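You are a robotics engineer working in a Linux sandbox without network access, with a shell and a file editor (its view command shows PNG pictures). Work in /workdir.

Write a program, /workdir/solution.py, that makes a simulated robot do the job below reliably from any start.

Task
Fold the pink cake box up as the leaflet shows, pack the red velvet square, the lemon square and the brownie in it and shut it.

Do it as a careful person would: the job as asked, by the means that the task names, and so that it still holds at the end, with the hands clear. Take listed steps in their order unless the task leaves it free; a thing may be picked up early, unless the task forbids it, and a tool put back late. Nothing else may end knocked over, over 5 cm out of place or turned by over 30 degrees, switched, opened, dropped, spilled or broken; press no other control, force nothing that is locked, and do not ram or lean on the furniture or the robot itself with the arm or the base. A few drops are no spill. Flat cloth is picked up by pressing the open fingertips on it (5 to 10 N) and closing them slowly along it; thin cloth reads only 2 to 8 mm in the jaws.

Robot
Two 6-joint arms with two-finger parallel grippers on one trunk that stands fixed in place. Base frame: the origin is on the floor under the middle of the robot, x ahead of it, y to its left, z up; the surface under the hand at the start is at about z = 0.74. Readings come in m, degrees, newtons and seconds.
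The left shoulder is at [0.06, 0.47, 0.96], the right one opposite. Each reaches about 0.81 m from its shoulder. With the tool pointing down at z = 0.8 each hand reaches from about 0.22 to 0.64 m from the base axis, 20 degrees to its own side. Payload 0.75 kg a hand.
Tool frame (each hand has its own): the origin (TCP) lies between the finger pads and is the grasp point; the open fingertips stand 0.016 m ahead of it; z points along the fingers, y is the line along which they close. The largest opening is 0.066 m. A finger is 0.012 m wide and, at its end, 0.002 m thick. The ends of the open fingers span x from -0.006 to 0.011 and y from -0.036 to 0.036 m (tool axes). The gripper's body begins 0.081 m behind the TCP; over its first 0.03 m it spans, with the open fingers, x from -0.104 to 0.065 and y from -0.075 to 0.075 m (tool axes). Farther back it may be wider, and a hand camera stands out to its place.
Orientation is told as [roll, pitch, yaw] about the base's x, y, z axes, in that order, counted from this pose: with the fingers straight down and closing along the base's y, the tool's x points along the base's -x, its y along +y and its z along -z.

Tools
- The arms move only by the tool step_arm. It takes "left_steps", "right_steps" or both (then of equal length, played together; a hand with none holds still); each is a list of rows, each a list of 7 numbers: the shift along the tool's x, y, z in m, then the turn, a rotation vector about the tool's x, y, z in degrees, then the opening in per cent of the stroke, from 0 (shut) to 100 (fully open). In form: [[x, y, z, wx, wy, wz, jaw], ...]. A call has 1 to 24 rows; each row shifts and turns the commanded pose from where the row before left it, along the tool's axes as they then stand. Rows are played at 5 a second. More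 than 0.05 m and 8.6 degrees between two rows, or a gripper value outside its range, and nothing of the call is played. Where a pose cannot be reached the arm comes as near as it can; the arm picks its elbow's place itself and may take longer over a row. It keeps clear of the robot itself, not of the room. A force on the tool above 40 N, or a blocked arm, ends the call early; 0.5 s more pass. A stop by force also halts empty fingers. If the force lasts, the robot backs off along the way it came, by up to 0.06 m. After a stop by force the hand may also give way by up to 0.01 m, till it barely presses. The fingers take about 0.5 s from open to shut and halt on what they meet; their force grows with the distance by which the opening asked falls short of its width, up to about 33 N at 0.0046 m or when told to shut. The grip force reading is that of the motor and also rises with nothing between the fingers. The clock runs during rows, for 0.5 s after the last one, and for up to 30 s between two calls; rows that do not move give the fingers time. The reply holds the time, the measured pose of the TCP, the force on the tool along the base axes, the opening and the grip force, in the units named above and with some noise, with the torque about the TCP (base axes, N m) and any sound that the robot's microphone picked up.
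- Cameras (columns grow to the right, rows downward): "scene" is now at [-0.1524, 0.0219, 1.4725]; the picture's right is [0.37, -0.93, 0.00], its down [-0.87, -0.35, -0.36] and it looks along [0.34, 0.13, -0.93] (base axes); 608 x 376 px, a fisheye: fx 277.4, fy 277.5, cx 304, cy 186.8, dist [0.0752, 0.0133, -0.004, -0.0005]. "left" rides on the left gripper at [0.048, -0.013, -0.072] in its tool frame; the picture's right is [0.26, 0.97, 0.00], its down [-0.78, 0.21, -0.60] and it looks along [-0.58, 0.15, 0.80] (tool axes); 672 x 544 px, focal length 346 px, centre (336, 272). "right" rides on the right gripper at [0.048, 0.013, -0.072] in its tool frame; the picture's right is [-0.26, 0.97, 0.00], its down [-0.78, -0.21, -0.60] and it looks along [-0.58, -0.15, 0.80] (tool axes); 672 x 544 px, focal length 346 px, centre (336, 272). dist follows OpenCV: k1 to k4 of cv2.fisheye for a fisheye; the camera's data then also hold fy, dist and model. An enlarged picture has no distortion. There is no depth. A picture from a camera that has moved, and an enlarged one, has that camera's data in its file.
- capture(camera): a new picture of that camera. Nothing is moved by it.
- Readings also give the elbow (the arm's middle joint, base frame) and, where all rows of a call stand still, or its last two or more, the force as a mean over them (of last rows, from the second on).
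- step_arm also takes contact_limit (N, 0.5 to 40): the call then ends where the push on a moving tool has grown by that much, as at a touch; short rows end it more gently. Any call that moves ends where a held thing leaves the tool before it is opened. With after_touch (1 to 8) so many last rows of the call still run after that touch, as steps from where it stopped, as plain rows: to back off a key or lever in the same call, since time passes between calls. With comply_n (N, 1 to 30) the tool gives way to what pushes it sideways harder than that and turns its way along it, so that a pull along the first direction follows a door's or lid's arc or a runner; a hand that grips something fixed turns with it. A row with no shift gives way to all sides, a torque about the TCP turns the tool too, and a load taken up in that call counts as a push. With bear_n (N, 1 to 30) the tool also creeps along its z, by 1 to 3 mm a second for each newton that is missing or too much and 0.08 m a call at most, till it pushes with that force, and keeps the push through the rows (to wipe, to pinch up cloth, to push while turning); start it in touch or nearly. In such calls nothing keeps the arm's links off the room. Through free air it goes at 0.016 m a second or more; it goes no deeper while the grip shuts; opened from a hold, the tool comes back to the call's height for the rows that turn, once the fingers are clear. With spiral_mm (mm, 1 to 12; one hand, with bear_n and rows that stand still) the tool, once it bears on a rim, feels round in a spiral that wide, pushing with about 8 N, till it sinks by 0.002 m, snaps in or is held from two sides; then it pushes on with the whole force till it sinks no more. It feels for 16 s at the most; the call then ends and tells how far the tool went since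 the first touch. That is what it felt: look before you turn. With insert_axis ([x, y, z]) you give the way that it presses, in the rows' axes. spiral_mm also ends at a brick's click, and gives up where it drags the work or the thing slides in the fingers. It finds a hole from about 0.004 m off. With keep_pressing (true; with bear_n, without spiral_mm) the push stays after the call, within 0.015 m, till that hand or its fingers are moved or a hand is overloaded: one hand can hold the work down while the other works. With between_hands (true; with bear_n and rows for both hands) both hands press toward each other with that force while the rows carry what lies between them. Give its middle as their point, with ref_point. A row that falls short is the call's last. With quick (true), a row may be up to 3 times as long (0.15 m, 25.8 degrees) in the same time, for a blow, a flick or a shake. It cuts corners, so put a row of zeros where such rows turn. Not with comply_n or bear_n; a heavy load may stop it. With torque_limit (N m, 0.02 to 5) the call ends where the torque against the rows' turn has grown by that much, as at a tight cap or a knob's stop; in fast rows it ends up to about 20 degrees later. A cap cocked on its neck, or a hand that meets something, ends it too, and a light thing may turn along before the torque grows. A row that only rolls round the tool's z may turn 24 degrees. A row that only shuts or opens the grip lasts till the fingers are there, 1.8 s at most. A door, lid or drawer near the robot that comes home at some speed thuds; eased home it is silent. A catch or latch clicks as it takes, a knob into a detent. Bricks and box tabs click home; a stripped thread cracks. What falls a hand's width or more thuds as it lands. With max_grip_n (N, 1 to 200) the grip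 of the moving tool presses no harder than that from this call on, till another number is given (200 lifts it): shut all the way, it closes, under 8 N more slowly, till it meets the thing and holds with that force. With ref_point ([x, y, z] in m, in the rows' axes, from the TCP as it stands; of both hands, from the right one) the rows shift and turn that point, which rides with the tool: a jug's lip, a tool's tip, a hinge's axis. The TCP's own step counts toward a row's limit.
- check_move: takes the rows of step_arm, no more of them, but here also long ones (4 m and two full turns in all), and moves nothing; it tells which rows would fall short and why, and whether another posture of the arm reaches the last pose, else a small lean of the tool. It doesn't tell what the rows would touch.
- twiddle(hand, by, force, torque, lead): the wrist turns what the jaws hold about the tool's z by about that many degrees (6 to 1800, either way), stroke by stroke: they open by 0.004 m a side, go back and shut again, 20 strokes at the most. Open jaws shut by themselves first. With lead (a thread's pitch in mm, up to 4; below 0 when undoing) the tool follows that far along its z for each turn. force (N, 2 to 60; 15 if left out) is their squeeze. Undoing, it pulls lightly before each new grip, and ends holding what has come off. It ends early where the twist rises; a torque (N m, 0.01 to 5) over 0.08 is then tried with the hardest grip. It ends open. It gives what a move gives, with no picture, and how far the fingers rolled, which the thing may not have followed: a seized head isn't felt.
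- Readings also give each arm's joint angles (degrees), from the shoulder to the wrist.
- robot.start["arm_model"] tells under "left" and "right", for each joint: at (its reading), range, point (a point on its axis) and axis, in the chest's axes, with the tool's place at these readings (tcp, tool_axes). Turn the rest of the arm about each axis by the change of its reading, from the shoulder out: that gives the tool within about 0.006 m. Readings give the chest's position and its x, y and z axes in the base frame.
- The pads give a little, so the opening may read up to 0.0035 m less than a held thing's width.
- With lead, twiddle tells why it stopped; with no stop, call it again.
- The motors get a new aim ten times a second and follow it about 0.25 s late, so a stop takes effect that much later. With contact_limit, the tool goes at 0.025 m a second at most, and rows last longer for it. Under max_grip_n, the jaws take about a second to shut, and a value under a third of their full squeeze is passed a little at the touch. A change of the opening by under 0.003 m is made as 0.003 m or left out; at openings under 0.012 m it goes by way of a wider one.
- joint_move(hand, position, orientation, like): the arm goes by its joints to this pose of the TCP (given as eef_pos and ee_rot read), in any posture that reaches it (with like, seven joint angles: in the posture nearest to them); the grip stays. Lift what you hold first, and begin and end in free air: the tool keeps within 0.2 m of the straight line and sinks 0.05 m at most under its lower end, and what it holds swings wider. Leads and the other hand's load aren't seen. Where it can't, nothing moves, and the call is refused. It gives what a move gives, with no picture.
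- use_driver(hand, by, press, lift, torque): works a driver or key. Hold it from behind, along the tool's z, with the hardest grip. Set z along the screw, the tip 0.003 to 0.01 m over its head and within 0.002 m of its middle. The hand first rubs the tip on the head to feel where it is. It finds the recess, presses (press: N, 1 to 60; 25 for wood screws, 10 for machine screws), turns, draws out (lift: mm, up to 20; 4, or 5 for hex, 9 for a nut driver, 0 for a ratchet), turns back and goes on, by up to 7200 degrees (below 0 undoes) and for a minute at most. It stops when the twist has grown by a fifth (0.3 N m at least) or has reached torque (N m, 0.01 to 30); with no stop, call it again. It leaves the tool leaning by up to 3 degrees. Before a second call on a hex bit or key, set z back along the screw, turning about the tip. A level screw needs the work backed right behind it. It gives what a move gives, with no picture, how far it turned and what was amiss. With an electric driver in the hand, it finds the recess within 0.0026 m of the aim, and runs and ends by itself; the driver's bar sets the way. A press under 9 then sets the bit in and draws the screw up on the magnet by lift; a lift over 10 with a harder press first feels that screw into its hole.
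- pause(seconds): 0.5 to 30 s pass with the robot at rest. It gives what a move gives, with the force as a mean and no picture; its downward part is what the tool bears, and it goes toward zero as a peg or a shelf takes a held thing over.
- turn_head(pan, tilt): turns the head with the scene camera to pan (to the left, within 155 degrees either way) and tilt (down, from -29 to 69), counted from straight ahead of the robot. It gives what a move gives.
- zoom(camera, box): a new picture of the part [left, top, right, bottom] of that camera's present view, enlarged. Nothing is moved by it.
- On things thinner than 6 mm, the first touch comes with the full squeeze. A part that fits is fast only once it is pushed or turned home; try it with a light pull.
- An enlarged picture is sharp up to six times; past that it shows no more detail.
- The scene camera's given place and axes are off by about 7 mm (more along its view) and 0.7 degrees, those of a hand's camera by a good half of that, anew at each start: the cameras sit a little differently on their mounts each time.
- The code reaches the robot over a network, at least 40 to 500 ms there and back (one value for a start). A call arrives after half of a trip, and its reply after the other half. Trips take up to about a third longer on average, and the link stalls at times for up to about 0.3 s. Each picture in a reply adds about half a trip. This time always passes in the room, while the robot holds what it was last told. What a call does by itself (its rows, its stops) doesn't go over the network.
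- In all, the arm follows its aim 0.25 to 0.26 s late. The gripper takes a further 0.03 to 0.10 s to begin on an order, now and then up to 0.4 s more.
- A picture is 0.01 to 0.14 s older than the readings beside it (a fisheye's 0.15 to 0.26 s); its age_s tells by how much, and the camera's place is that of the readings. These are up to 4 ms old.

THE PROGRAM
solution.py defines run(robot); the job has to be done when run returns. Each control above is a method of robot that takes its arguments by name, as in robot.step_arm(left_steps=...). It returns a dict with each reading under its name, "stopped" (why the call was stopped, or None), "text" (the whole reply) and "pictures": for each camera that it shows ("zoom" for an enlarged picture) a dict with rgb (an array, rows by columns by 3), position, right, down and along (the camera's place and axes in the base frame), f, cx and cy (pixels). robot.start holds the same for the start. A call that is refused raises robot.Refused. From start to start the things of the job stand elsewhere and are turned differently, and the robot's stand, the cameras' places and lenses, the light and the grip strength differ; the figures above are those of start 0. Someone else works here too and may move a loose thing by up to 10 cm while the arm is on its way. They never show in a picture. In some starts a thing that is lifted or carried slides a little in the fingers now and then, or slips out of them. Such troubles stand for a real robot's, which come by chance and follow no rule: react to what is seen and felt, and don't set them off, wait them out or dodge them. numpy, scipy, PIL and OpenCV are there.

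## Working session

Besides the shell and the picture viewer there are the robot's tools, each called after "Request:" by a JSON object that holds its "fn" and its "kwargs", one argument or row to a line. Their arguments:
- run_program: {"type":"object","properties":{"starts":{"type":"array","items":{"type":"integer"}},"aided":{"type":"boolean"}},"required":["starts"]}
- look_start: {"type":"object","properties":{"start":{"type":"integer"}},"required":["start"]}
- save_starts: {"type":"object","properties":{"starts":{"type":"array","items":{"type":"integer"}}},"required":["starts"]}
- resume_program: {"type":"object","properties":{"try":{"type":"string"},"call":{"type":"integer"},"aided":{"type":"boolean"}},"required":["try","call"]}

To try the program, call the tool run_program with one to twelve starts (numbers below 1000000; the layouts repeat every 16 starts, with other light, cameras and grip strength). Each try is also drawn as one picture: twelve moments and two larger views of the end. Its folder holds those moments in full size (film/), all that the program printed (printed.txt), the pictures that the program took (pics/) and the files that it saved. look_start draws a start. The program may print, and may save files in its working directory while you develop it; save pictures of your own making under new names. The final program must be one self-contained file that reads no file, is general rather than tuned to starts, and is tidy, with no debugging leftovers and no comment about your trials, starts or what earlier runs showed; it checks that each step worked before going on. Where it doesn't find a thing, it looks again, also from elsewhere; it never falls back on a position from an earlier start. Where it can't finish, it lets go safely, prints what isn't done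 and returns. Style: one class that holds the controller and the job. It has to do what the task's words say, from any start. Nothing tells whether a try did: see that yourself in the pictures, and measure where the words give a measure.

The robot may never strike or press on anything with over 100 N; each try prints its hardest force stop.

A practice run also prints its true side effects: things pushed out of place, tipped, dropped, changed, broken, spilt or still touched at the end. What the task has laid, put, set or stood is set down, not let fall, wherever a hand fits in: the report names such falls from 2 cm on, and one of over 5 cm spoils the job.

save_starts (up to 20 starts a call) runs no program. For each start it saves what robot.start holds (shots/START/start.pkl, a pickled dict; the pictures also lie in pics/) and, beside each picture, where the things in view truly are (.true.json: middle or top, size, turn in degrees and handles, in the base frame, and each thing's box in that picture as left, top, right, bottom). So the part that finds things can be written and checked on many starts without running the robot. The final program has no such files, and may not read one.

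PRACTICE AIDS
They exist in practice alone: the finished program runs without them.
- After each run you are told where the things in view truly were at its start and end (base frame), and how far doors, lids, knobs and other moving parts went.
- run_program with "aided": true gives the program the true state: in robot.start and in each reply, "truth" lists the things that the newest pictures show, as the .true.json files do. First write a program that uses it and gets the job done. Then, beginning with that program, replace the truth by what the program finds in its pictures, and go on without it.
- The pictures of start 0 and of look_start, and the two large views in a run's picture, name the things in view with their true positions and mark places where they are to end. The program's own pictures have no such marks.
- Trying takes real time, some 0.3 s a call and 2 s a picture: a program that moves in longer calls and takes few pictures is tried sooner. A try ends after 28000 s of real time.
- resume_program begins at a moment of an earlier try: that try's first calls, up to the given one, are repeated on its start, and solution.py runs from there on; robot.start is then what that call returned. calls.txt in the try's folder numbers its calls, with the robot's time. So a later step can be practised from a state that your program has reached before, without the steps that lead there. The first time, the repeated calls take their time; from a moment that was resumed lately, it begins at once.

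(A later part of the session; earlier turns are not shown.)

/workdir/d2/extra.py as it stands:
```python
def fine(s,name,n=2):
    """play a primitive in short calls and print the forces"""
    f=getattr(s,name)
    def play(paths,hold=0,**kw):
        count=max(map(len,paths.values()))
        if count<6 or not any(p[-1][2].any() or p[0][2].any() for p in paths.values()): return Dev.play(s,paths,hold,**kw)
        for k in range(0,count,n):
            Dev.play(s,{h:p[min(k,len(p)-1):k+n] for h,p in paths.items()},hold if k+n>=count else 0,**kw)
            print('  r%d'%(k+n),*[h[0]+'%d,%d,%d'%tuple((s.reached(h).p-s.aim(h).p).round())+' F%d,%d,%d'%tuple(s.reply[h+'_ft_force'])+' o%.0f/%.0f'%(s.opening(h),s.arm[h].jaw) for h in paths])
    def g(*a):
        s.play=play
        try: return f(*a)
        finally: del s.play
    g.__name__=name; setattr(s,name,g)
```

```bash
cd /workdir; ls; cat b.sh; wc -l src/*.py
```

```text
__pycache__
b.sh
clean.py
d2
dev
log.txt
mk.sh
mont.py
pics
runs
shots
solution.py
src
src_110
start0
zs.sh
#!/bin/bash
# b.sh 'python lines of run(robot)': dev build; no argument: clean build
cd /workdir; cat src/p*.py > clean.py; python3 -m py_compile clean.py || exit 1
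if [ -z "$1" ]; then cp clean.py solution.py; else (cat clean.py d2/hook.py; [ -f d2/extra.py ] && cat d2/extra.py; echo "def run(robot):"; echo "$1" | sed 's/^/    /') > solution.py; python3 -m py_compile solution.py; fi
  377 src/p1_head.py
  289 src/p2_arm.py
  255 src/p3_eyes.py
  449 src/p4_fold.py
  218 src/p5_cakes.py
  168 src/p6_job.py
 1756 total
```

```bash
cd /workdir; cat src/p1_head.py src/p2_arm.py
```

```text
"""Fold a roll-end cake box from its flat blank, pack three cake squares in it and shut it.

Frames. The base frame is in metres. The box frame is in millimetres: its origin is under the
middle of the box's floor, u points toward the lid, v to the left and z up. Hand motions are
written for the left hand in the box frame and are mirrored in v for the right hand.
A hinge angle is 0 when flat and 90 when its panel stands as in the finished box.
"""
import re
from collections import namedtuple
from types import SimpleNamespace

import cv2
import numpy as np
from scipy.spatial.transform import Rotation

BOTH = ('left', 'right')
SIDE = {'left': 1, 'right': -1}
OTHER = {'left': 'right', 'right': 'left'}
U, V, UP = np.eye(3)
ZERO = np.zeros(3)

TABLE = 0.74                            # m
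CARD = 2.8                              # mm, thickness of the board
WORK_PLACE = np.array([0.37, 0., 0.])   # x, y (m) and heading (rad) at which the box is folded
EAR_IN = 42                             # degrees; from there on the side wall pushes an ear home
LOCKED_SIDE = {'front ear': 89, 'back ear': 89, 'outer': 90, 'top': 84, 'inner': 96}

STROKE = 66.                            # mm, widest opening of the jaws
TIP = np.array([0.0022, 0., 0.016])     # middle of the fingertips' ends, from the TCP
POINT_DOWN = np.diag([-1., 1., -1.])    # tool axes at roll = pitch = yaw = 0
JOINTS = [0, 1, 3, 4, 5, 6]             # those of the seven readings that move
STIFFNESS = np.array([70., 200., 260., 12., 40., 10.])              # N m / rad
FRICTION = np.radians([0.14, 0.9, 0.37, 0.14, 0.2, 0.15])           # lag of each joint
SAG = np.radians([0, 2.66, 1.45, 4.5, 2.6, 0])                      # for a metre of the weight's lever
# Spread of an arm's unknowns: joint offsets, tip offset, base offset, bending under its weight.
ARM_SPREAD = np.r_[np.radians([1, 1, 1, 2, 2, 3]), [0.003] * 3, [0.001] * 3, np.radians([1, 2, 5, 5])]

# Boxes that hold the open gripper: lowest and highest corner, from the fingertips (mm, tool axes).
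GRIPPER = np.array([[(-12, -44, -22), (10, 44, 0)], [(-30, -62, -97), (27, 62, -35)],
                    [(-38, -75, -123), (22, 75, -97)], [(22, -24, -115), (66, 24, -92)],
                    [(-122, -22, -162), (-40, 22, -113)]])
PLATFORM_EDGE = np.array([(.18, y, .83) for y in np.arange(-.6, .6, .01)])

# Where the hands' cameras view the flat blank from: u, v, z (mm), roll, pitch and spin (degrees).
SURVEY = [(-30, 130, 120, -10, 10, 0), (-30, 140, 80, -15, 20, -55), (0, 130, 100, -35, 15, -30),
          (20, 120, 90, -45, 0, 0), (-30, 110, 90, -40, -10, 30), (-50, 120, 110, -20, 0, 60),
          (-60, 120, 70, -10, 10, 20), (-60, 120, 100, -30, -15, -40)]

# A waypoint: middle of the fingertips (mm), tool axes, opening (mm), force (N) and moment (N m).
Way = namedtuple('Way', 'p R jaw force moment', defaults=(0., ZERO, ZERO))
Panel = namedtuple('Panel', 'parent pivot axis shape')
Camera = namedtuple('Camera', 'p R f centre')

# A cake square: its height (mm), its top's colour as a multiple of the table's, how far the tints
# of that colour may be off, and its slot in the box (left, right or middle).
Cake = namedtuple('Cake', 'height colour spread slot')
CAKES = {'lemon square': Cake(28, (1.57, 1.3, .29), (.4, .15, .45), 1),
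         'brownie': Cake(25, (.51, .31, .21), (.45, .17, .22), -1),
         'red velvet square': Cake(30, (1.6, 1.47, 1.27), (.27, .08, .07), 0)}
CAKE_HALF = 23.                         # mm, half a square's side


class Trouble(Exception):
    """A step can't go on as planned."""


def sind(a):
    return np.sin(np.radians(a))


def cosd(a):
    return np.cos(np.radians(a))


def unit(v):
    return np.asarray(v, float) / np.linalg.norm(v)


def expm(w):
    return cv2.Rodrigues(np.asarray(w, float))[0]


def logm(R):
    return Rotation.from_matrix(R).as_rotvec()


def turn(axis, degrees):
    return expm(np.asarray(axis) * np.radians(degrees))


def nearest_rotation(M):
    u, _, vt = np.linalg.svd(M)
    return u @ vt


def from_rpy(angles):
    return Rotation.from_euler('xyz', angles, degrees=True).as_matrix() @ POINT_DOWN


def to_rpy(R):
    return Rotation.from_matrix(R @ POINT_DOWN).as_euler('xyz', degrees=True)


def frame(z, y):
    """Tool axes with the fingers along z, closing as nearly as may be along y."""
    z = unit(z)
    y = unit(y - z * np.dot(y, z))
    return np.column_stack([np.cross(y, z), y, z])


def leaning(du, dv, x=None, y=None):
    """Tool axes with the wrist leaning off the vertical by du and dv degrees, and one more axis given."""
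    tilt = np.hypot(du, dv) + 1e-9
    z = -np.array([du * sind(tilt) / tilt, dv * sind(tilt) / tilt, cosd(tilt)])
    return frame(z, np.cross(z, x) if y is None else y)


def pinhole(picture):
    axes = nearest_rotation(np.column_stack([picture['right'], picture['down'], picture['along']]))
    return Camera(np.array(picture['position']), axes, picture['f'], np.array([picture['cx'], picture['cy']]))


def rays(cam, uv):
    return np.dstack([(uv - cam.centre) / cam.f, np.ones(uv.shape[:2])]) @ cam.R.T


def project(cam, X):
    """Pixels of the points X in a pinhole camera."""
    Y = (X - cam.p) @ cam.R
    return cam.centre + cam.f * Y[..., :2] / np.maximum(Y[..., 2:], 1e-3)


def sample(image, uv):
    uv = (uv - .5).astype('f4')
    return cv2.remap(image, uv[..., 0], uv[..., 1], cv2.INTER_LINEAR, borderMode=cv2.BORDER_REPLICATE)


def blur(image, sigma):
    return cv2.GaussianBlur(np.asarray(image, 'f4'), (0, 0), sigma)


def disc(size):
    return cv2.getStructuringElement(cv2.MORPH_ELLIPSE, (size, size))


def arc(u, v, radius, angles):
    return [(u + radius * cosd(a), v + radius * sind(a)) for a in angles]


def blank_panels():
    """The panels of the flat blank, each after the one it hangs on."""
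    def whole(half):
        return half + [(u, -v) for u, v in half[::-1] if v]

    panels = {
        'base': (None, (0, 0), V, whole([(-44, 108), (44, 108)])),
        'front': ('base', (-44, 0), V, whole(arc(-102, 0, 11, range(0, 91, 30)) + [(-102, 105), (-44, 105)])),
        'back': ('base', (44, 0), -V, whole([(44, 105), (102, 105)])),
        'lid': ('back', (102, 0), -V, whole([(102, 97.2), (186.2, 97.2)])),
        'flap': ('lid', (186.2, 0), -V, whole([(186.2, 92)] + arc(216.3, 70.5, 21.5, range(90, -1, -18))))}
    ear = [(47.2, 105), (47.2, 140.5), (50.8, 144), (84.3, 144), (99.3, 119), (99.3, 105)]
    wing = [(104.6, 97.2), (105.7, 106), (109.3, 115), (122.3, 131), (141, 145), (162.8, 145), (178.8, 97.2)]
    for side, g in SIDE.items():
        for name, parent, shape in [
                ('front ear', 'front', [(-u, v) for u, v in ear[::-1]]),
                ('back ear', 'back', ear),
                ('wing', 'lid', wing),
                ('outer', 'base', [(-45.3, 108), (-45.3, 166), (45.3, 166), (45.3, 108)]),
                ('top', side + ' outer', [(-41.6, 166), (-41.6, 173), (41.6, 173), (41.6, 166)]),
                ('inner', side + ' top', [(-41.6, 173), (-38.6, 227.6), (38.6, 227.6), (41.6, 173)])]:
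            panels[f'{side} {name}'] = (parent, (0, g * shape[0][1]), g * U, [(u, g * v) for u, v in shape][::g])
    return {name: Panel(parent, np.array([*pivot, CARD / 2]), axis, np.array(shape, float))
            for name, (parent, pivot, axis, shape) in panels.items()}


PANELS = blank_panels()
HINGES = list(PANELS)[1:]


def panel_poses(angles):
    """For each panel the rotation and shift that take it from the flat blank to the box frame."""
    poses = {'base': (np.eye(3), ZERO)}
    for name in HINGES:
        panel = PANELS[name]
        R, t = poses[panel.parent]
        Q = turn(panel.axis, angles.get(name, 0))
        poses[name] = (R @ Q, t + R @ (panel.pivot - Q @ panel.pivot))
    return poses


def side_point(outer, top, inner, r, gap=0.):
    """The point on the left inner wall's lower face that lies r mm from its crease, and the wall's normal."""
    R, t = panel_poses({'left outer': outer, 'left top': top, 'left inner': inner})['left inner']
    return R @ [0, 173 + r, -gap] + t, R[:, 2]


def blank_map():
    """A map of the flat blank, two cells a millimetre, that holds each panel's number plus one."""
    cells = np.zeros((1000, 1000), 'u1')
    for k, panel in enumerate(PANELS.values()):
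        cv2.fillPoly(cells, [np.int32((panel.shape[:, ::-1] * 2 + 499.5) * 16)], k + 1, shift=4)
    return cells


BLANK_MAP = blank_map()


def panel_at(P):
    cell = np.clip(P[..., :2] * 2 + 500, 0, 999).astype(int)
    return BLANK_MAP[cell[..., 0], cell[..., 1]].astype(int) - 1


def cut_edges():
    """Points along the blank's cut edges, with their outward normals, lengths and panels."""
    rows = []
    for k, panel in enumerate(PANELS.values()):
        for a, b in zip(panel.shape, np.roll(panel.shape, -1, 0)):
            length = np.linalg.norm(b - a)
            count = int(length / 4) + 1
            normal = np.array([a[1] - b[1], b[0] - a[0]]) / length
            for j in range(count):
                p = a + (b - a) * (j + .5) / count
                if panel_at(p + normal) < 0:
                    rows.append([*p, CARD / 2, *normal, 0, length / count, k])
    rows = np.array(rows)
    return SimpleNamespace(p=rows[:, :3], normal=rows[:, 3:6], length=rows[:, 6], panel=rows[:, 7].astype(int))


CUTS = cut_edges()


def draw_card(cam, angles, shape):
    """The box at half the picture's size: 1 on its pink faces, 0 beside it and on its cut edges."""
    poses = panel_poses(angles).values()
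    image = np.zeros(np.multiply(shape, 4), 'u1')
    for (R, t), panel in zip(poses, PANELS.values()):
        flat = panel.shape @ R.T[:2] + t
        uv = project(cam, np.vstack([flat, flat + CARD * R[:, 2]]))
        cv2.fillConvexPoly(image, cv2.convexHull(np.int32((uv * 2 - .5) * 16)), 255, shift=4)
    image = cv2.resize(image, shape[::-1], interpolation=cv2.INTER_AREA).astype('f4') / 255
    R, t = map(np.array, zip(*poses))
    X = np.einsum('nij,nj->ni', R[CUTS.panel], CUTS.p) + t[CUTS.panel]
    distance = np.linalg.norm(cam.p - X, axis=1)
    ray = (cam.p - X) / distance[:, None]
    facing = np.einsum('nij,nj,ni->n', R[CUTS.panel], CUTS.normal, ray)
    area = facing * CUTS.length * CARD * (cam.f / distance / 2) ** 2
    X, ray, area = X[area > 0], ray[area > 0], area[area > 0]
    start, way = (X - t[:, None]) @ R, ray @ R
    reach = (CARD / 2 - start[..., 2]) / (way[..., 2] + 1e-9)
    hidden = ((reach > 1) & (panel_at(start + reach[..., None] * way) == np.arange(len(R))[:, None])).any(0)
    cell, part = np.divmod(np.clip(project(cam, X[~hidden]) / 2 - .5, 0, np.subtract(shape[::-1], 2)), 1)
    for corner in ((0, 0), (0, 1), (1, 0), (1, 1)):
        col, row = (cell.astype(int) + corner).T
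        np.subtract.at(image, (row, col), area[~hidden] * np.abs(1 - part - corner).prod(1))
    return image


def halved(image):
    return cv2.resize(np.float32(image), (image.shape[1] // 2, image.shape[0] // 2), interpolation=cv2.INTER_AREA)


def pinkness(rgb):
    """At half size: how pink each pixel is, whatever its shade, and where no black arm is in the way."""
    smooth = blur(rgb, .8)
    r, g, b = smooth.transpose(2, 0, 1)
    excess = (r - g * np.percentile((r / (g + 1))[g > 50], 30)) * (b > .55 * g)
    level = np.percentile(excess, 95)
    around = np.maximum(cv2.dilate(excess, disc(5)), cv2.morphologyEx(excess, cv2.MORPH_CLOSE, disc(11)))
    pink = np.clip((excess / np.maximum(around, .45 * level) - .15) / .7, 0, 1)
    black = cv2.morphologyEx(np.uint8(smooth.max(2) < .42 * np.percentile(r, 60)), cv2.MORPH_OPEN, disc(11))
    return halved(pink), 1 - halved(cv2.dilate(black, disc(13)))


def table_grid(spacing, height=0.):
    """Points of the base frame, so many mm apart and above the table, over the part that the job uses."""
    x, y = np.mgrid[160:700:spacing, -520:460:spacing]
    return np.dstack([x, y, np.full(x.shape, height)]) / 1000 + UP * TABLE


def tints(rgb):
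    """Brightness and two colour ratios, on a log scale."""
    r, g, b = np.moveaxis(np.log(np.minimum(rgb, 255) + 12.), -1, 0)
    return np.stack([g, r - g, g - b], -1)


def likeness(rgb, colour, spread):
    return np.exp(-.5 * (((tints(rgb) - tints(colour)) / spread) ** 2).sum(-1)).astype('f4')


def in_picture(uv, image):
    return ((uv > 0) & (uv < image.shape[1::-1])).all(-1)


def table_colour(cam, rgb):
    """The colour of the table before the robot: of what isn't dark there, the less red part."""
    cells = table_grid(4)
    uv = project(cam, cells)
    pixels = sample(rgb, uv)[in_picture(uv, rgb) & (np.abs(cells - (.43, -.07, 0))[..., :2] < (.19, .35)).all(-1)]
    pixels = pixels[pixels[:, 1] > .6 * np.percentile(pixels[:, 1], 75)]
    ratio = pixels[:, 0] / pixels[:, 1]
    return np.median(pixels[ratio < 1.05 * np.percentile(ratio, 25)], 0)


def cake_outline(pose, z, half=CAKE_HALF):
    """Points of the base frame round a square, z mm above the table, for one pose or many."""
    pose = np.asarray(pose)[..., None]
    points = np.outer(1j ** np.arange(4), half + 1j * np.linspace(-16, 16, 5)).ravel() / 1000
    points = pose[..., 0, :] + 1j * pose[..., 1, :] + np.exp(1j * pose[..., 2, :]) * points
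    return np.stack(np.broadcast_arrays(points.real, points.imag, TABLE + z / 1000), -1)


def fit_cake(cake, cam, rgb, pose, floor):
    """The pose, near the given one, at which a cake's top and outline show clearly; else None."""
    top = floor + cake.height
    middle = sample(rgb, project(cam, cake_outline(pose * [1, 1, 0], top, 0)[None]))
    alike = likeness(rgb, np.median(middle[0], 0), cake.spread)
    for steps in ([.003, .003, .1], [.0006, .0006, .02]):
        poses = pose + np.mgrid[-8:9, -8:9, -8:9].reshape(3, -1).T * steps
        edge = cake_outline(poses, top)
        facing = ((cake_outline(poses, top, CAKE_HALF + 1) - edge) * (cam.p - edge)).sum(-1) > 0
        scores = []
        for margin in (1.5, 3.5, 6):
            inner = project(cam, cake_outline(poses, top, CAKE_HALF - margin))
            outer = project(cam, cake_outline(poses, top - facing * cake.height, CAKE_HALF + margin))
            scores.append((sample(alike, inner) - sample(alike, outer)).mean(1))
        best = np.sum(scores, 0).argmax()
        pose = poses[best]
    if scores[-1][best] > .62 and in_picture(outer[best], rgb).all():
        return pose


def descend(model, view, x, prior, spread, steps, blurs):
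    """Gauss-Newton, from coarse to fine, on the difference between model(x) and the view's pinkness."""
    for sigma in blurs:
        def residuals(x):
            return blur((model(x) - view.pink) * view.weight, sigma)[::2, ::2].ravel()

        r, h = residuals(x), steps * sigma / 1.5
        J = np.array([residuals(x + e * h) - r for e in np.eye(len(x))]).T / h
        used = np.abs(J).sum(1) > 1e-5
        J = J[used]
        for k in range(3):
            r = (residuals(x) if k else r)[used]
            weighted = J.T * (6 / sigma / (1 + (r / .4) ** 2))
            x = x - np.linalg.solve(weighted @ J + np.diag(spread ** -2.), weighted @ r + (x - prior) / spread ** 2)
< truncated lines 346-367 >
...@ cam.R[:, 2] > .03)
        J = np.column_stack([((project(moved(x + e * 1e-5), X) - uv) * normal).sum(1) / 1e-5 for e in np.eye(6)])
        dx, scale = np.zeros(6), max(reach / 5, .6)
        for _ in range(6):
            weighted = J.T * (found / (scale ** 2 + (shift - J @ dx) ** 2))
            dx = np.linalg.solve(weighted @ J + stay, weighted @ shift - stay @ x)
        x = x + dx
    return SimpleNamespace(cam=moved(x), found=found.sum(), matched=(found & (np.abs(shift - J @ dx) < 1.5)).sum(),
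                           covariance=2 * np.linalg.inv(weighted @ J + stay))


def touching(p, R, toward, jaw=0., force=ZERO):
    """The waypoint that puts at p that corner of the fingertips which is foremost along `toward`."""
    corner = np.clip(8 * R.T @ unit(toward), -1, 1) * [4.9, 2.2 + jaw / 2, 0]
    return Way(np.asarray(p, float) - R @ corner, R, jaw, np.asarray(force, float))


def drawn_back(way, distance):
    """The same waypoint, unloaded and that far back along the fingers."""
    return Way(way.p - way.R[:, 2] * distance, way.R, way.jaw)


class CakeBoxJob:
    """The controller of both arms, their eyes and the job itself."""

    def __init__(self, robot):
        self.robot = robot
        self.reply = robot.start
        self.clicked = dict.fromkeys(BOTH, False)
        self.pressed = dict.fromkeys(BOTH, 0)
        self.box = WORK_PLACE.copy()
        self.angle = dict.fromkeys(HINGES, 0.)
        self.expected = {}
        self.locked = set()
        self.settled = {'lid'}
        self.parked = set()
        self.cakes = {}
        self.carrying = False
        self.head = SimpleNamespace(fisheye=None, error=np.zeros(6), backdrop=None)
        self.arm = {}
        chest = np.array(robot.start['chest position'])
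        for hand in BOTH:
            model = robot.start['arm_model'][hand]
            arm = self.arm[hand] = SimpleNamespace(
                q0=np.radians(model['at'])[JOINTS], limits=np.radians(model['range'])[JOINTS],
                points=np.array(model['point'])[JOINTS] + chest,
                axes=np.array([unit(model['axis'][i]) for i in JOINTS]),
                tcp=np.array(model['tcp']) + chest, tool=nearest_rotation(np.array(model['tool_axes']).T),
                errors=np.zeros(len(ARM_SPREAD)), lead={1: FRICTION, -1: -FRICTION}, camera=None, jaw=STROKE)
            arm.limits[4, 0] = 0        # the wrist never flips over
            self.take_over(hand)

    # ------------------------------------------------------------------ kinematics

    def nominal(self, hand, q):
        """The TCP, the tool axes and the joints' points and axes as the robot itself reckons them."""
        arm = self.arm[hand]
        R, t = np.eye(3), ZERO
        points, axes = np.empty((2, 6, 3))
        for i in range(6):
            points[i], axes[i] = R @ arm.points[i] + t, R @ arm.axes[i]
            R = R @ expm(arm.axes[i] * (q[i] - arm.q0[i]))
            t = points[i] - R @ arm.points[i]
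        return R @ arm.tcp + t, R @ arm.tool, points, axes

    def levers(self, hand, q):
        """The lever that the arm's weight has about each joint."""
        p, R, points, axes = self.nominal(hand, q)
        reach = np.array([points[4]] * 3 + [p - .09 * R[:, 2]] * 3) - points
        return axes[:, 0] * reach[:, 1] - axes[:, 1] * reach[:, 0]

    def actual(self, hand, q, errors=None):
        """Like nominal, but for the fingertips and with the arm's measured errors."""
        e = self.arm[hand].errors if errors is None else errors
        p, R, points, axes = self.nominal(hand, q + e[:6] + np.r_[0, e[12:16], 0] * self.levers(hand, q))
        return p + R @ (e[6:9] + TIP) + e[9:12], R, points, axes

    def sag(self, hand, q):
        """How far each joint hangs off its command."""
        return -SAG * self.levers(hand, q)

    def inverse(self, hand, p, R, q):
        """The joints near q that put the fingertips at p, R, and the miss, in which a degree is half a mm."""
        low, high = self.arm[hand].limits.T
        for _ in range(40):
            t, Q, points, axes = self.actual(hand, q)
            miss = np.r_[p - t, .2 * logm(R @ Q.T)]
            if np.linalg.norm(miss) < 3e-5:
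                break
            J = np.vstack([np.cross(axes, t - points).T, .2 * axes.T])
            dq = np.linalg.solve(J.T @ J + 2e-5 * np.eye(6), J.T @ miss)
            q = np.clip(q + dq * min(1, .3 / np.abs(dq).max()), low + .04, high - .04)
        return q, np.linalg.norm(np.r_[miss[:3], miss[3:] / 7])

    def posture(self, hand, p, R):
        """The joints for a pose, with the forearm twisted least."""
        found = [self.inverse(hand, p, R, np.r_[np.radians([45, 10, 85, 0, 60]), roll]) for roll in (-2, 0, 2)]
        q, miss = min(found, key=lambda f: f[1] + 1e-4 * abs(f[0][3]))
        if miss > .003:
            raise Trouble('a pose is out of reach')
        return q

    def joints(self, hand):
        """The joint readings, sharpened by the finer reading of the tool's pose."""
        q = np.radians(self.reply[hand + '_joint angles'])[JOINTS]
        p, R, points, axes = self.nominal(hand, q)
        J = np.vstack([5 * np.cross(axes, p - points).T, axes.T])
        miss = np.r_[5 * (self.reply[hand + '_eef_pos'] - p), logm(from_rpy(self.reply[hand + '_ee_rot']) @ R.T)]
        return q + np.linalg.solve(J.T @ J + np.eye(6), J.T @ miss)

    def box_frame(self, box=None):
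        x, y, heading = self.box if box is None else box
        return np.array([x, y, TABLE]), expm(UP * heading)

    def to_base(self, hand, way, box=None):
        origin, axes = self.box_frame(box)
        mirror = np.diag([1., SIDE[hand], 1.])
        axes = axes @ mirror
        return Way(origin + axes @ way.p / 1000, axes @ way.R @ mirror, way.jaw,
                   axes @ way.force, axes @ way.moment * SIDE[hand])

    def to_box(self, hand, q):
        origin, axes = self.box_frame()
        mirror = np.diag([1., SIDE[hand], 1.])
        p, R = self.actual(hand, q)[:2]
        return Way(mirror @ axes.T @ (p - origin) * 1000, mirror @ axes.T @ R @ mirror, self.arm[hand].jaw)

    def aim(self, hand):
        """The waypoint at which the hand was last told to be, without its load."""
        return self.to_box(hand, self.arm[hand].q)

    def reached(self, hand):
        """The waypoint at which the hand really is."""
        return self.to_box(hand, self.joints(hand))

    def miss(self, hand):
        return np.linalg.norm(self.reached(hand).p - self.aim(hand).p)

    def opening(self, hand):
        return self.reply[hand + '_opening'] * 1000

    # ------------------------------------------------------------------ motion

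    def take_over(self, hand):
        """Start afresh from where the arm stands."""
        arm = self.arm[hand]
        arm.q = self.joints(hand)
        arm.command = self.nominal(hand, arm.q + (arm.lead[1] + arm.lead[-1]) / 2 - self.sag(hand, arm.q))[:2]
        arm.load, arm.sense = np.zeros((2, 6))

    def anchor(self, hand):
        """Make the robot's commanded pose the very one on record here."""
        arm = self.arm[hand]
        p, R = arm.command
        self.reply = self.robot.joint_move(hand=hand, position=p.tolist(), orientation=to_rpy(R).tolist(),
                                           like=np.degrees(np.insert(arm.q, 2, 0)).tolist())

    def start_afresh(self):
        for hand in BOTH:
            self.take_over(hand)
        for hand in BOTH:
            self.anchor(hand)

    def rows(self, hand, path):
        """Rows for step_arm that lead by the joints' sag, their friction and the wanted load."""
        arm = self.arm[hand]
        rows = []
        for q, jaw, load in path:
            arm.sense = np.where(np.abs(q - arm.q) > np.radians(.03), np.sign(q - arm.q), arm.sense)
            arm.q, arm.jaw, arm.load = q, jaw, load
            tip, _, points, axes = self.actual(hand, q)
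            push = (np.cross(axes, tip - points) @ load[:3] + axes @ load[3:]) / STIFFNESS
            lead = (arm.lead[1] * (1 + arm.sense) + arm.lead[-1] * (1 - arm.sense)) / 2
            p, R = self.nominal(hand, q + push + lead - self.sag(hand, q))[:2]
            at, C = arm.command
            shift, spin = C.T @ (p - at), logm(C.T @ R)
            share = 1 / max(1, np.linalg.norm(shift) / .0495, np.linalg.norm(spin) / .149)
            row = np.round(np.r_[shift * share, np.degrees(spin * share), np.clip(jaw / STROKE, 0, 1) * 100], 5)
            arm.command = (at + C @ row[:3], C @ expm(np.radians(row[3:6])))
            rows.append(row.tolist())
        return rows

    def play(self, paths, hold=0, **options):
        """Play joint paths together. A stop is Trouble, but after a lost grip on the card the paths go on."""
        count = max(map(len, paths.values())) + hold
        paths = {hand: path + path[-1:] * (count - len(path)) for hand, path in paths.items()}
        done = 0
        while done < count:
            rows = {hand + '_steps': self.rows(hand, path[done:done + 24]) for hand, path in paths.items()}
            self.reply = self.robot.step_arm(**rows, **options)
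            if 'click' in (self.reply.get('heard') or ''):
                self.clicked.update(dict.fromkeys(paths, True))
            why = self.reply['stopped']
            row = re.search(r'row (\d+)', why or '')
            done = min(done + (max(int(row[1]), 1) if row else 24), count)
            if why:
                for hand, path in paths.items():
                    self.arm[hand].jaw = path[done - 1][1]
                self.start_afresh()
                if self.carrying or 'left the tool' not in why:
                    raise Trouble('the arm was stopped: ' + why)

    def line(self, hand, goals, step, ang, start=None):
        """A joint path along straight lines through waypoints in the base frame."""
        arm = self.arm[hand]
        q, jaw, load = start or (arm.q, arm.jaw, arm.load)
        p, R = self.actual(hand, q)[:2]
        path = []
        for goal in goals:
            spin, end = logm(R.T @ goal.R), np.r_[goal.force, goal.moment]
            count = int(max(np.linalg.norm(goal.p - p) * 1000 / step, np.degrees(np.linalg.norm(spin)) / ang,
                            np.linalg.norm(goal.force - load[:3]) / 4) - .01) + 1
            for k in np.arange(1, count + 1) / count:
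                q, miss = self.inverse(hand, p + (goal.p - p) * k, R @ expm(spin * k), q)
                if miss > .003:
                    raise Trouble('a path is out of reach')
                path.append((q, jaw + (goal.jaw - jaw) * k, load + (end - load) * k))
            p, R, jaw, load = goal.p, goal.R, goal.jaw, end
        return path

    @staticmethod
    def each(hands, plan):
        """Pairs of a hand and its plan; the plan is the same for all, or a function of the hand."""
        return [(hand, plan(hand) if callable(plan) else plan) for hand in BOTH if hand in hands]

    def go(self, hands, ways, step=25, ang=5, hold=0, **options):
        """Move along straight lines, by at most step mm and ang degrees a row, then hold for some rows."""
        self.play({hand: self.line(hand, [self.to_base(hand, way) for way in plan], step, ang)
                   for hand, plan in self.each(hands, ways)}, hold, **options)

    def fly(self, hands, way, height, box=None):
        """Rise to that height, cross over while the hand turns by its joints, and come down on the waypoint."""
        paths = {}
        for hand, plan in self.each(hands, way):
            arm = self.arm[hand]
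            arm.lead = {1: FRICTION, -1: -FRICTION}
            goal = self.to_base(hand, plan, box)
            here, R = self.actual(hand, arm.q)[:2]
            start, end = (np.r_[p[:2], max(p[2], TABLE + height / 1000)] for p in (here, goal.p))
            path = self.line(hand, [Way(start, R, arm.jaw)], 40, 8)
            q0, q1 = path[-1][0], self.posture(hand, end, goal.R)
            turns = np.abs(q1 - q0)
            count = int(max(turns.max() / .11, turns[3:].sum() / .16, np.linalg.norm(end - start) / .035, 2)) + 1
            for k in np.arange(1, count + 1) / count:
                q = q0 + (q1 - q0) * k
                q = self.inverse(hand, start + (end - start) * k, self.actual(hand, q)[1], q)[0]
                path.append((q, goal.jaw, np.zeros(6)))
            paths[hand] = path + self.line(hand, [goal], 30, 8, path[-1])
        self.play(paths, 1)
        if max(map(self.miss, paths)) > 25:
            self.start_afresh()
            raise Trouble('a hand did not get to its place')

    def settle(self, hands, within=1.2, rounds=4):
        """In free air, correct each joint's lead until the fingertips stand within so many mm of their aim."""
        for _ in range(rounds):
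            paths = {}
            for hand, arm in self.each(hands, self.arm.get):
                if self.miss(hand) < within:
                    continue
                lag = arm.q - self.joints(hand)
                off = np.abs(lag) > np.radians([.04, .04, .06, .12, .12, .3])
                for sense in (1, -1):
                    arm.lead[sense] = arm.lead[sense] + .8 * np.clip(lag, -.01, .01) * (arm.sense == sense) * off
                arm.sense = np.where(off, np.sign(lag), arm.sense)
                paths[hand] = [(arm.q, arm.jaw, arm.load)]
            if not paths:
                return
            self.play(paths, 1)

    def set_jaws(self, hands, jaw, hold, **options):
        """Take the load off where the hands stand, and open or shut them."""
        self.go(hands, lambda hand: [self.aim(hand)._replace(jaw=jaw)], hold=hold, **options)

    def let_go(self, hands, jaw, distance):
        self.set_jaws(hands, jaw, 2)
        self.go(hands, lambda hand: [drawn_back(self.aim(hand), distance)])

    def rise(self, hands, height):
        self.go(hands, lambda hand: [self.aim(hand)._replace(p=self.aim(hand).p + UP * height)], step=10)

    def rest(self, hands=BOTH):
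        """Take the hands to the sides, out of the head camera's way."""
        self.fly(hands, lambda hand: Way(np.array([-40., 370, 160]), leaning(0, 5, x=-U), self.arm[hand].jaw),
                 100, WORK_PLACE)

    def get_clear(self):
        """Free the hands that are at work from whatever they hold or touch, and take them to rest."""
        for _ in range(4):
            hands = [hand for hand in BOTH if abs(self.aim(hand).p[1]) < 330 or self.aim(hand).p[2] < 100]
            try:
                if hands:
                    self.go(hands, lambda hand: [self.aim(hand)._replace(jaw=min(self.opening(hand) + 22, STROKE))],
                            hold=4)
                    self.go(hands, lambda hand: [drawn_back(self.aim(hand), 50)], step=10)
                return self.rest()
            except (Trouble, self.robot.Refused) as trouble:
                print('On the way out:', trouble)
        raise Trouble('the hands are not free')
```

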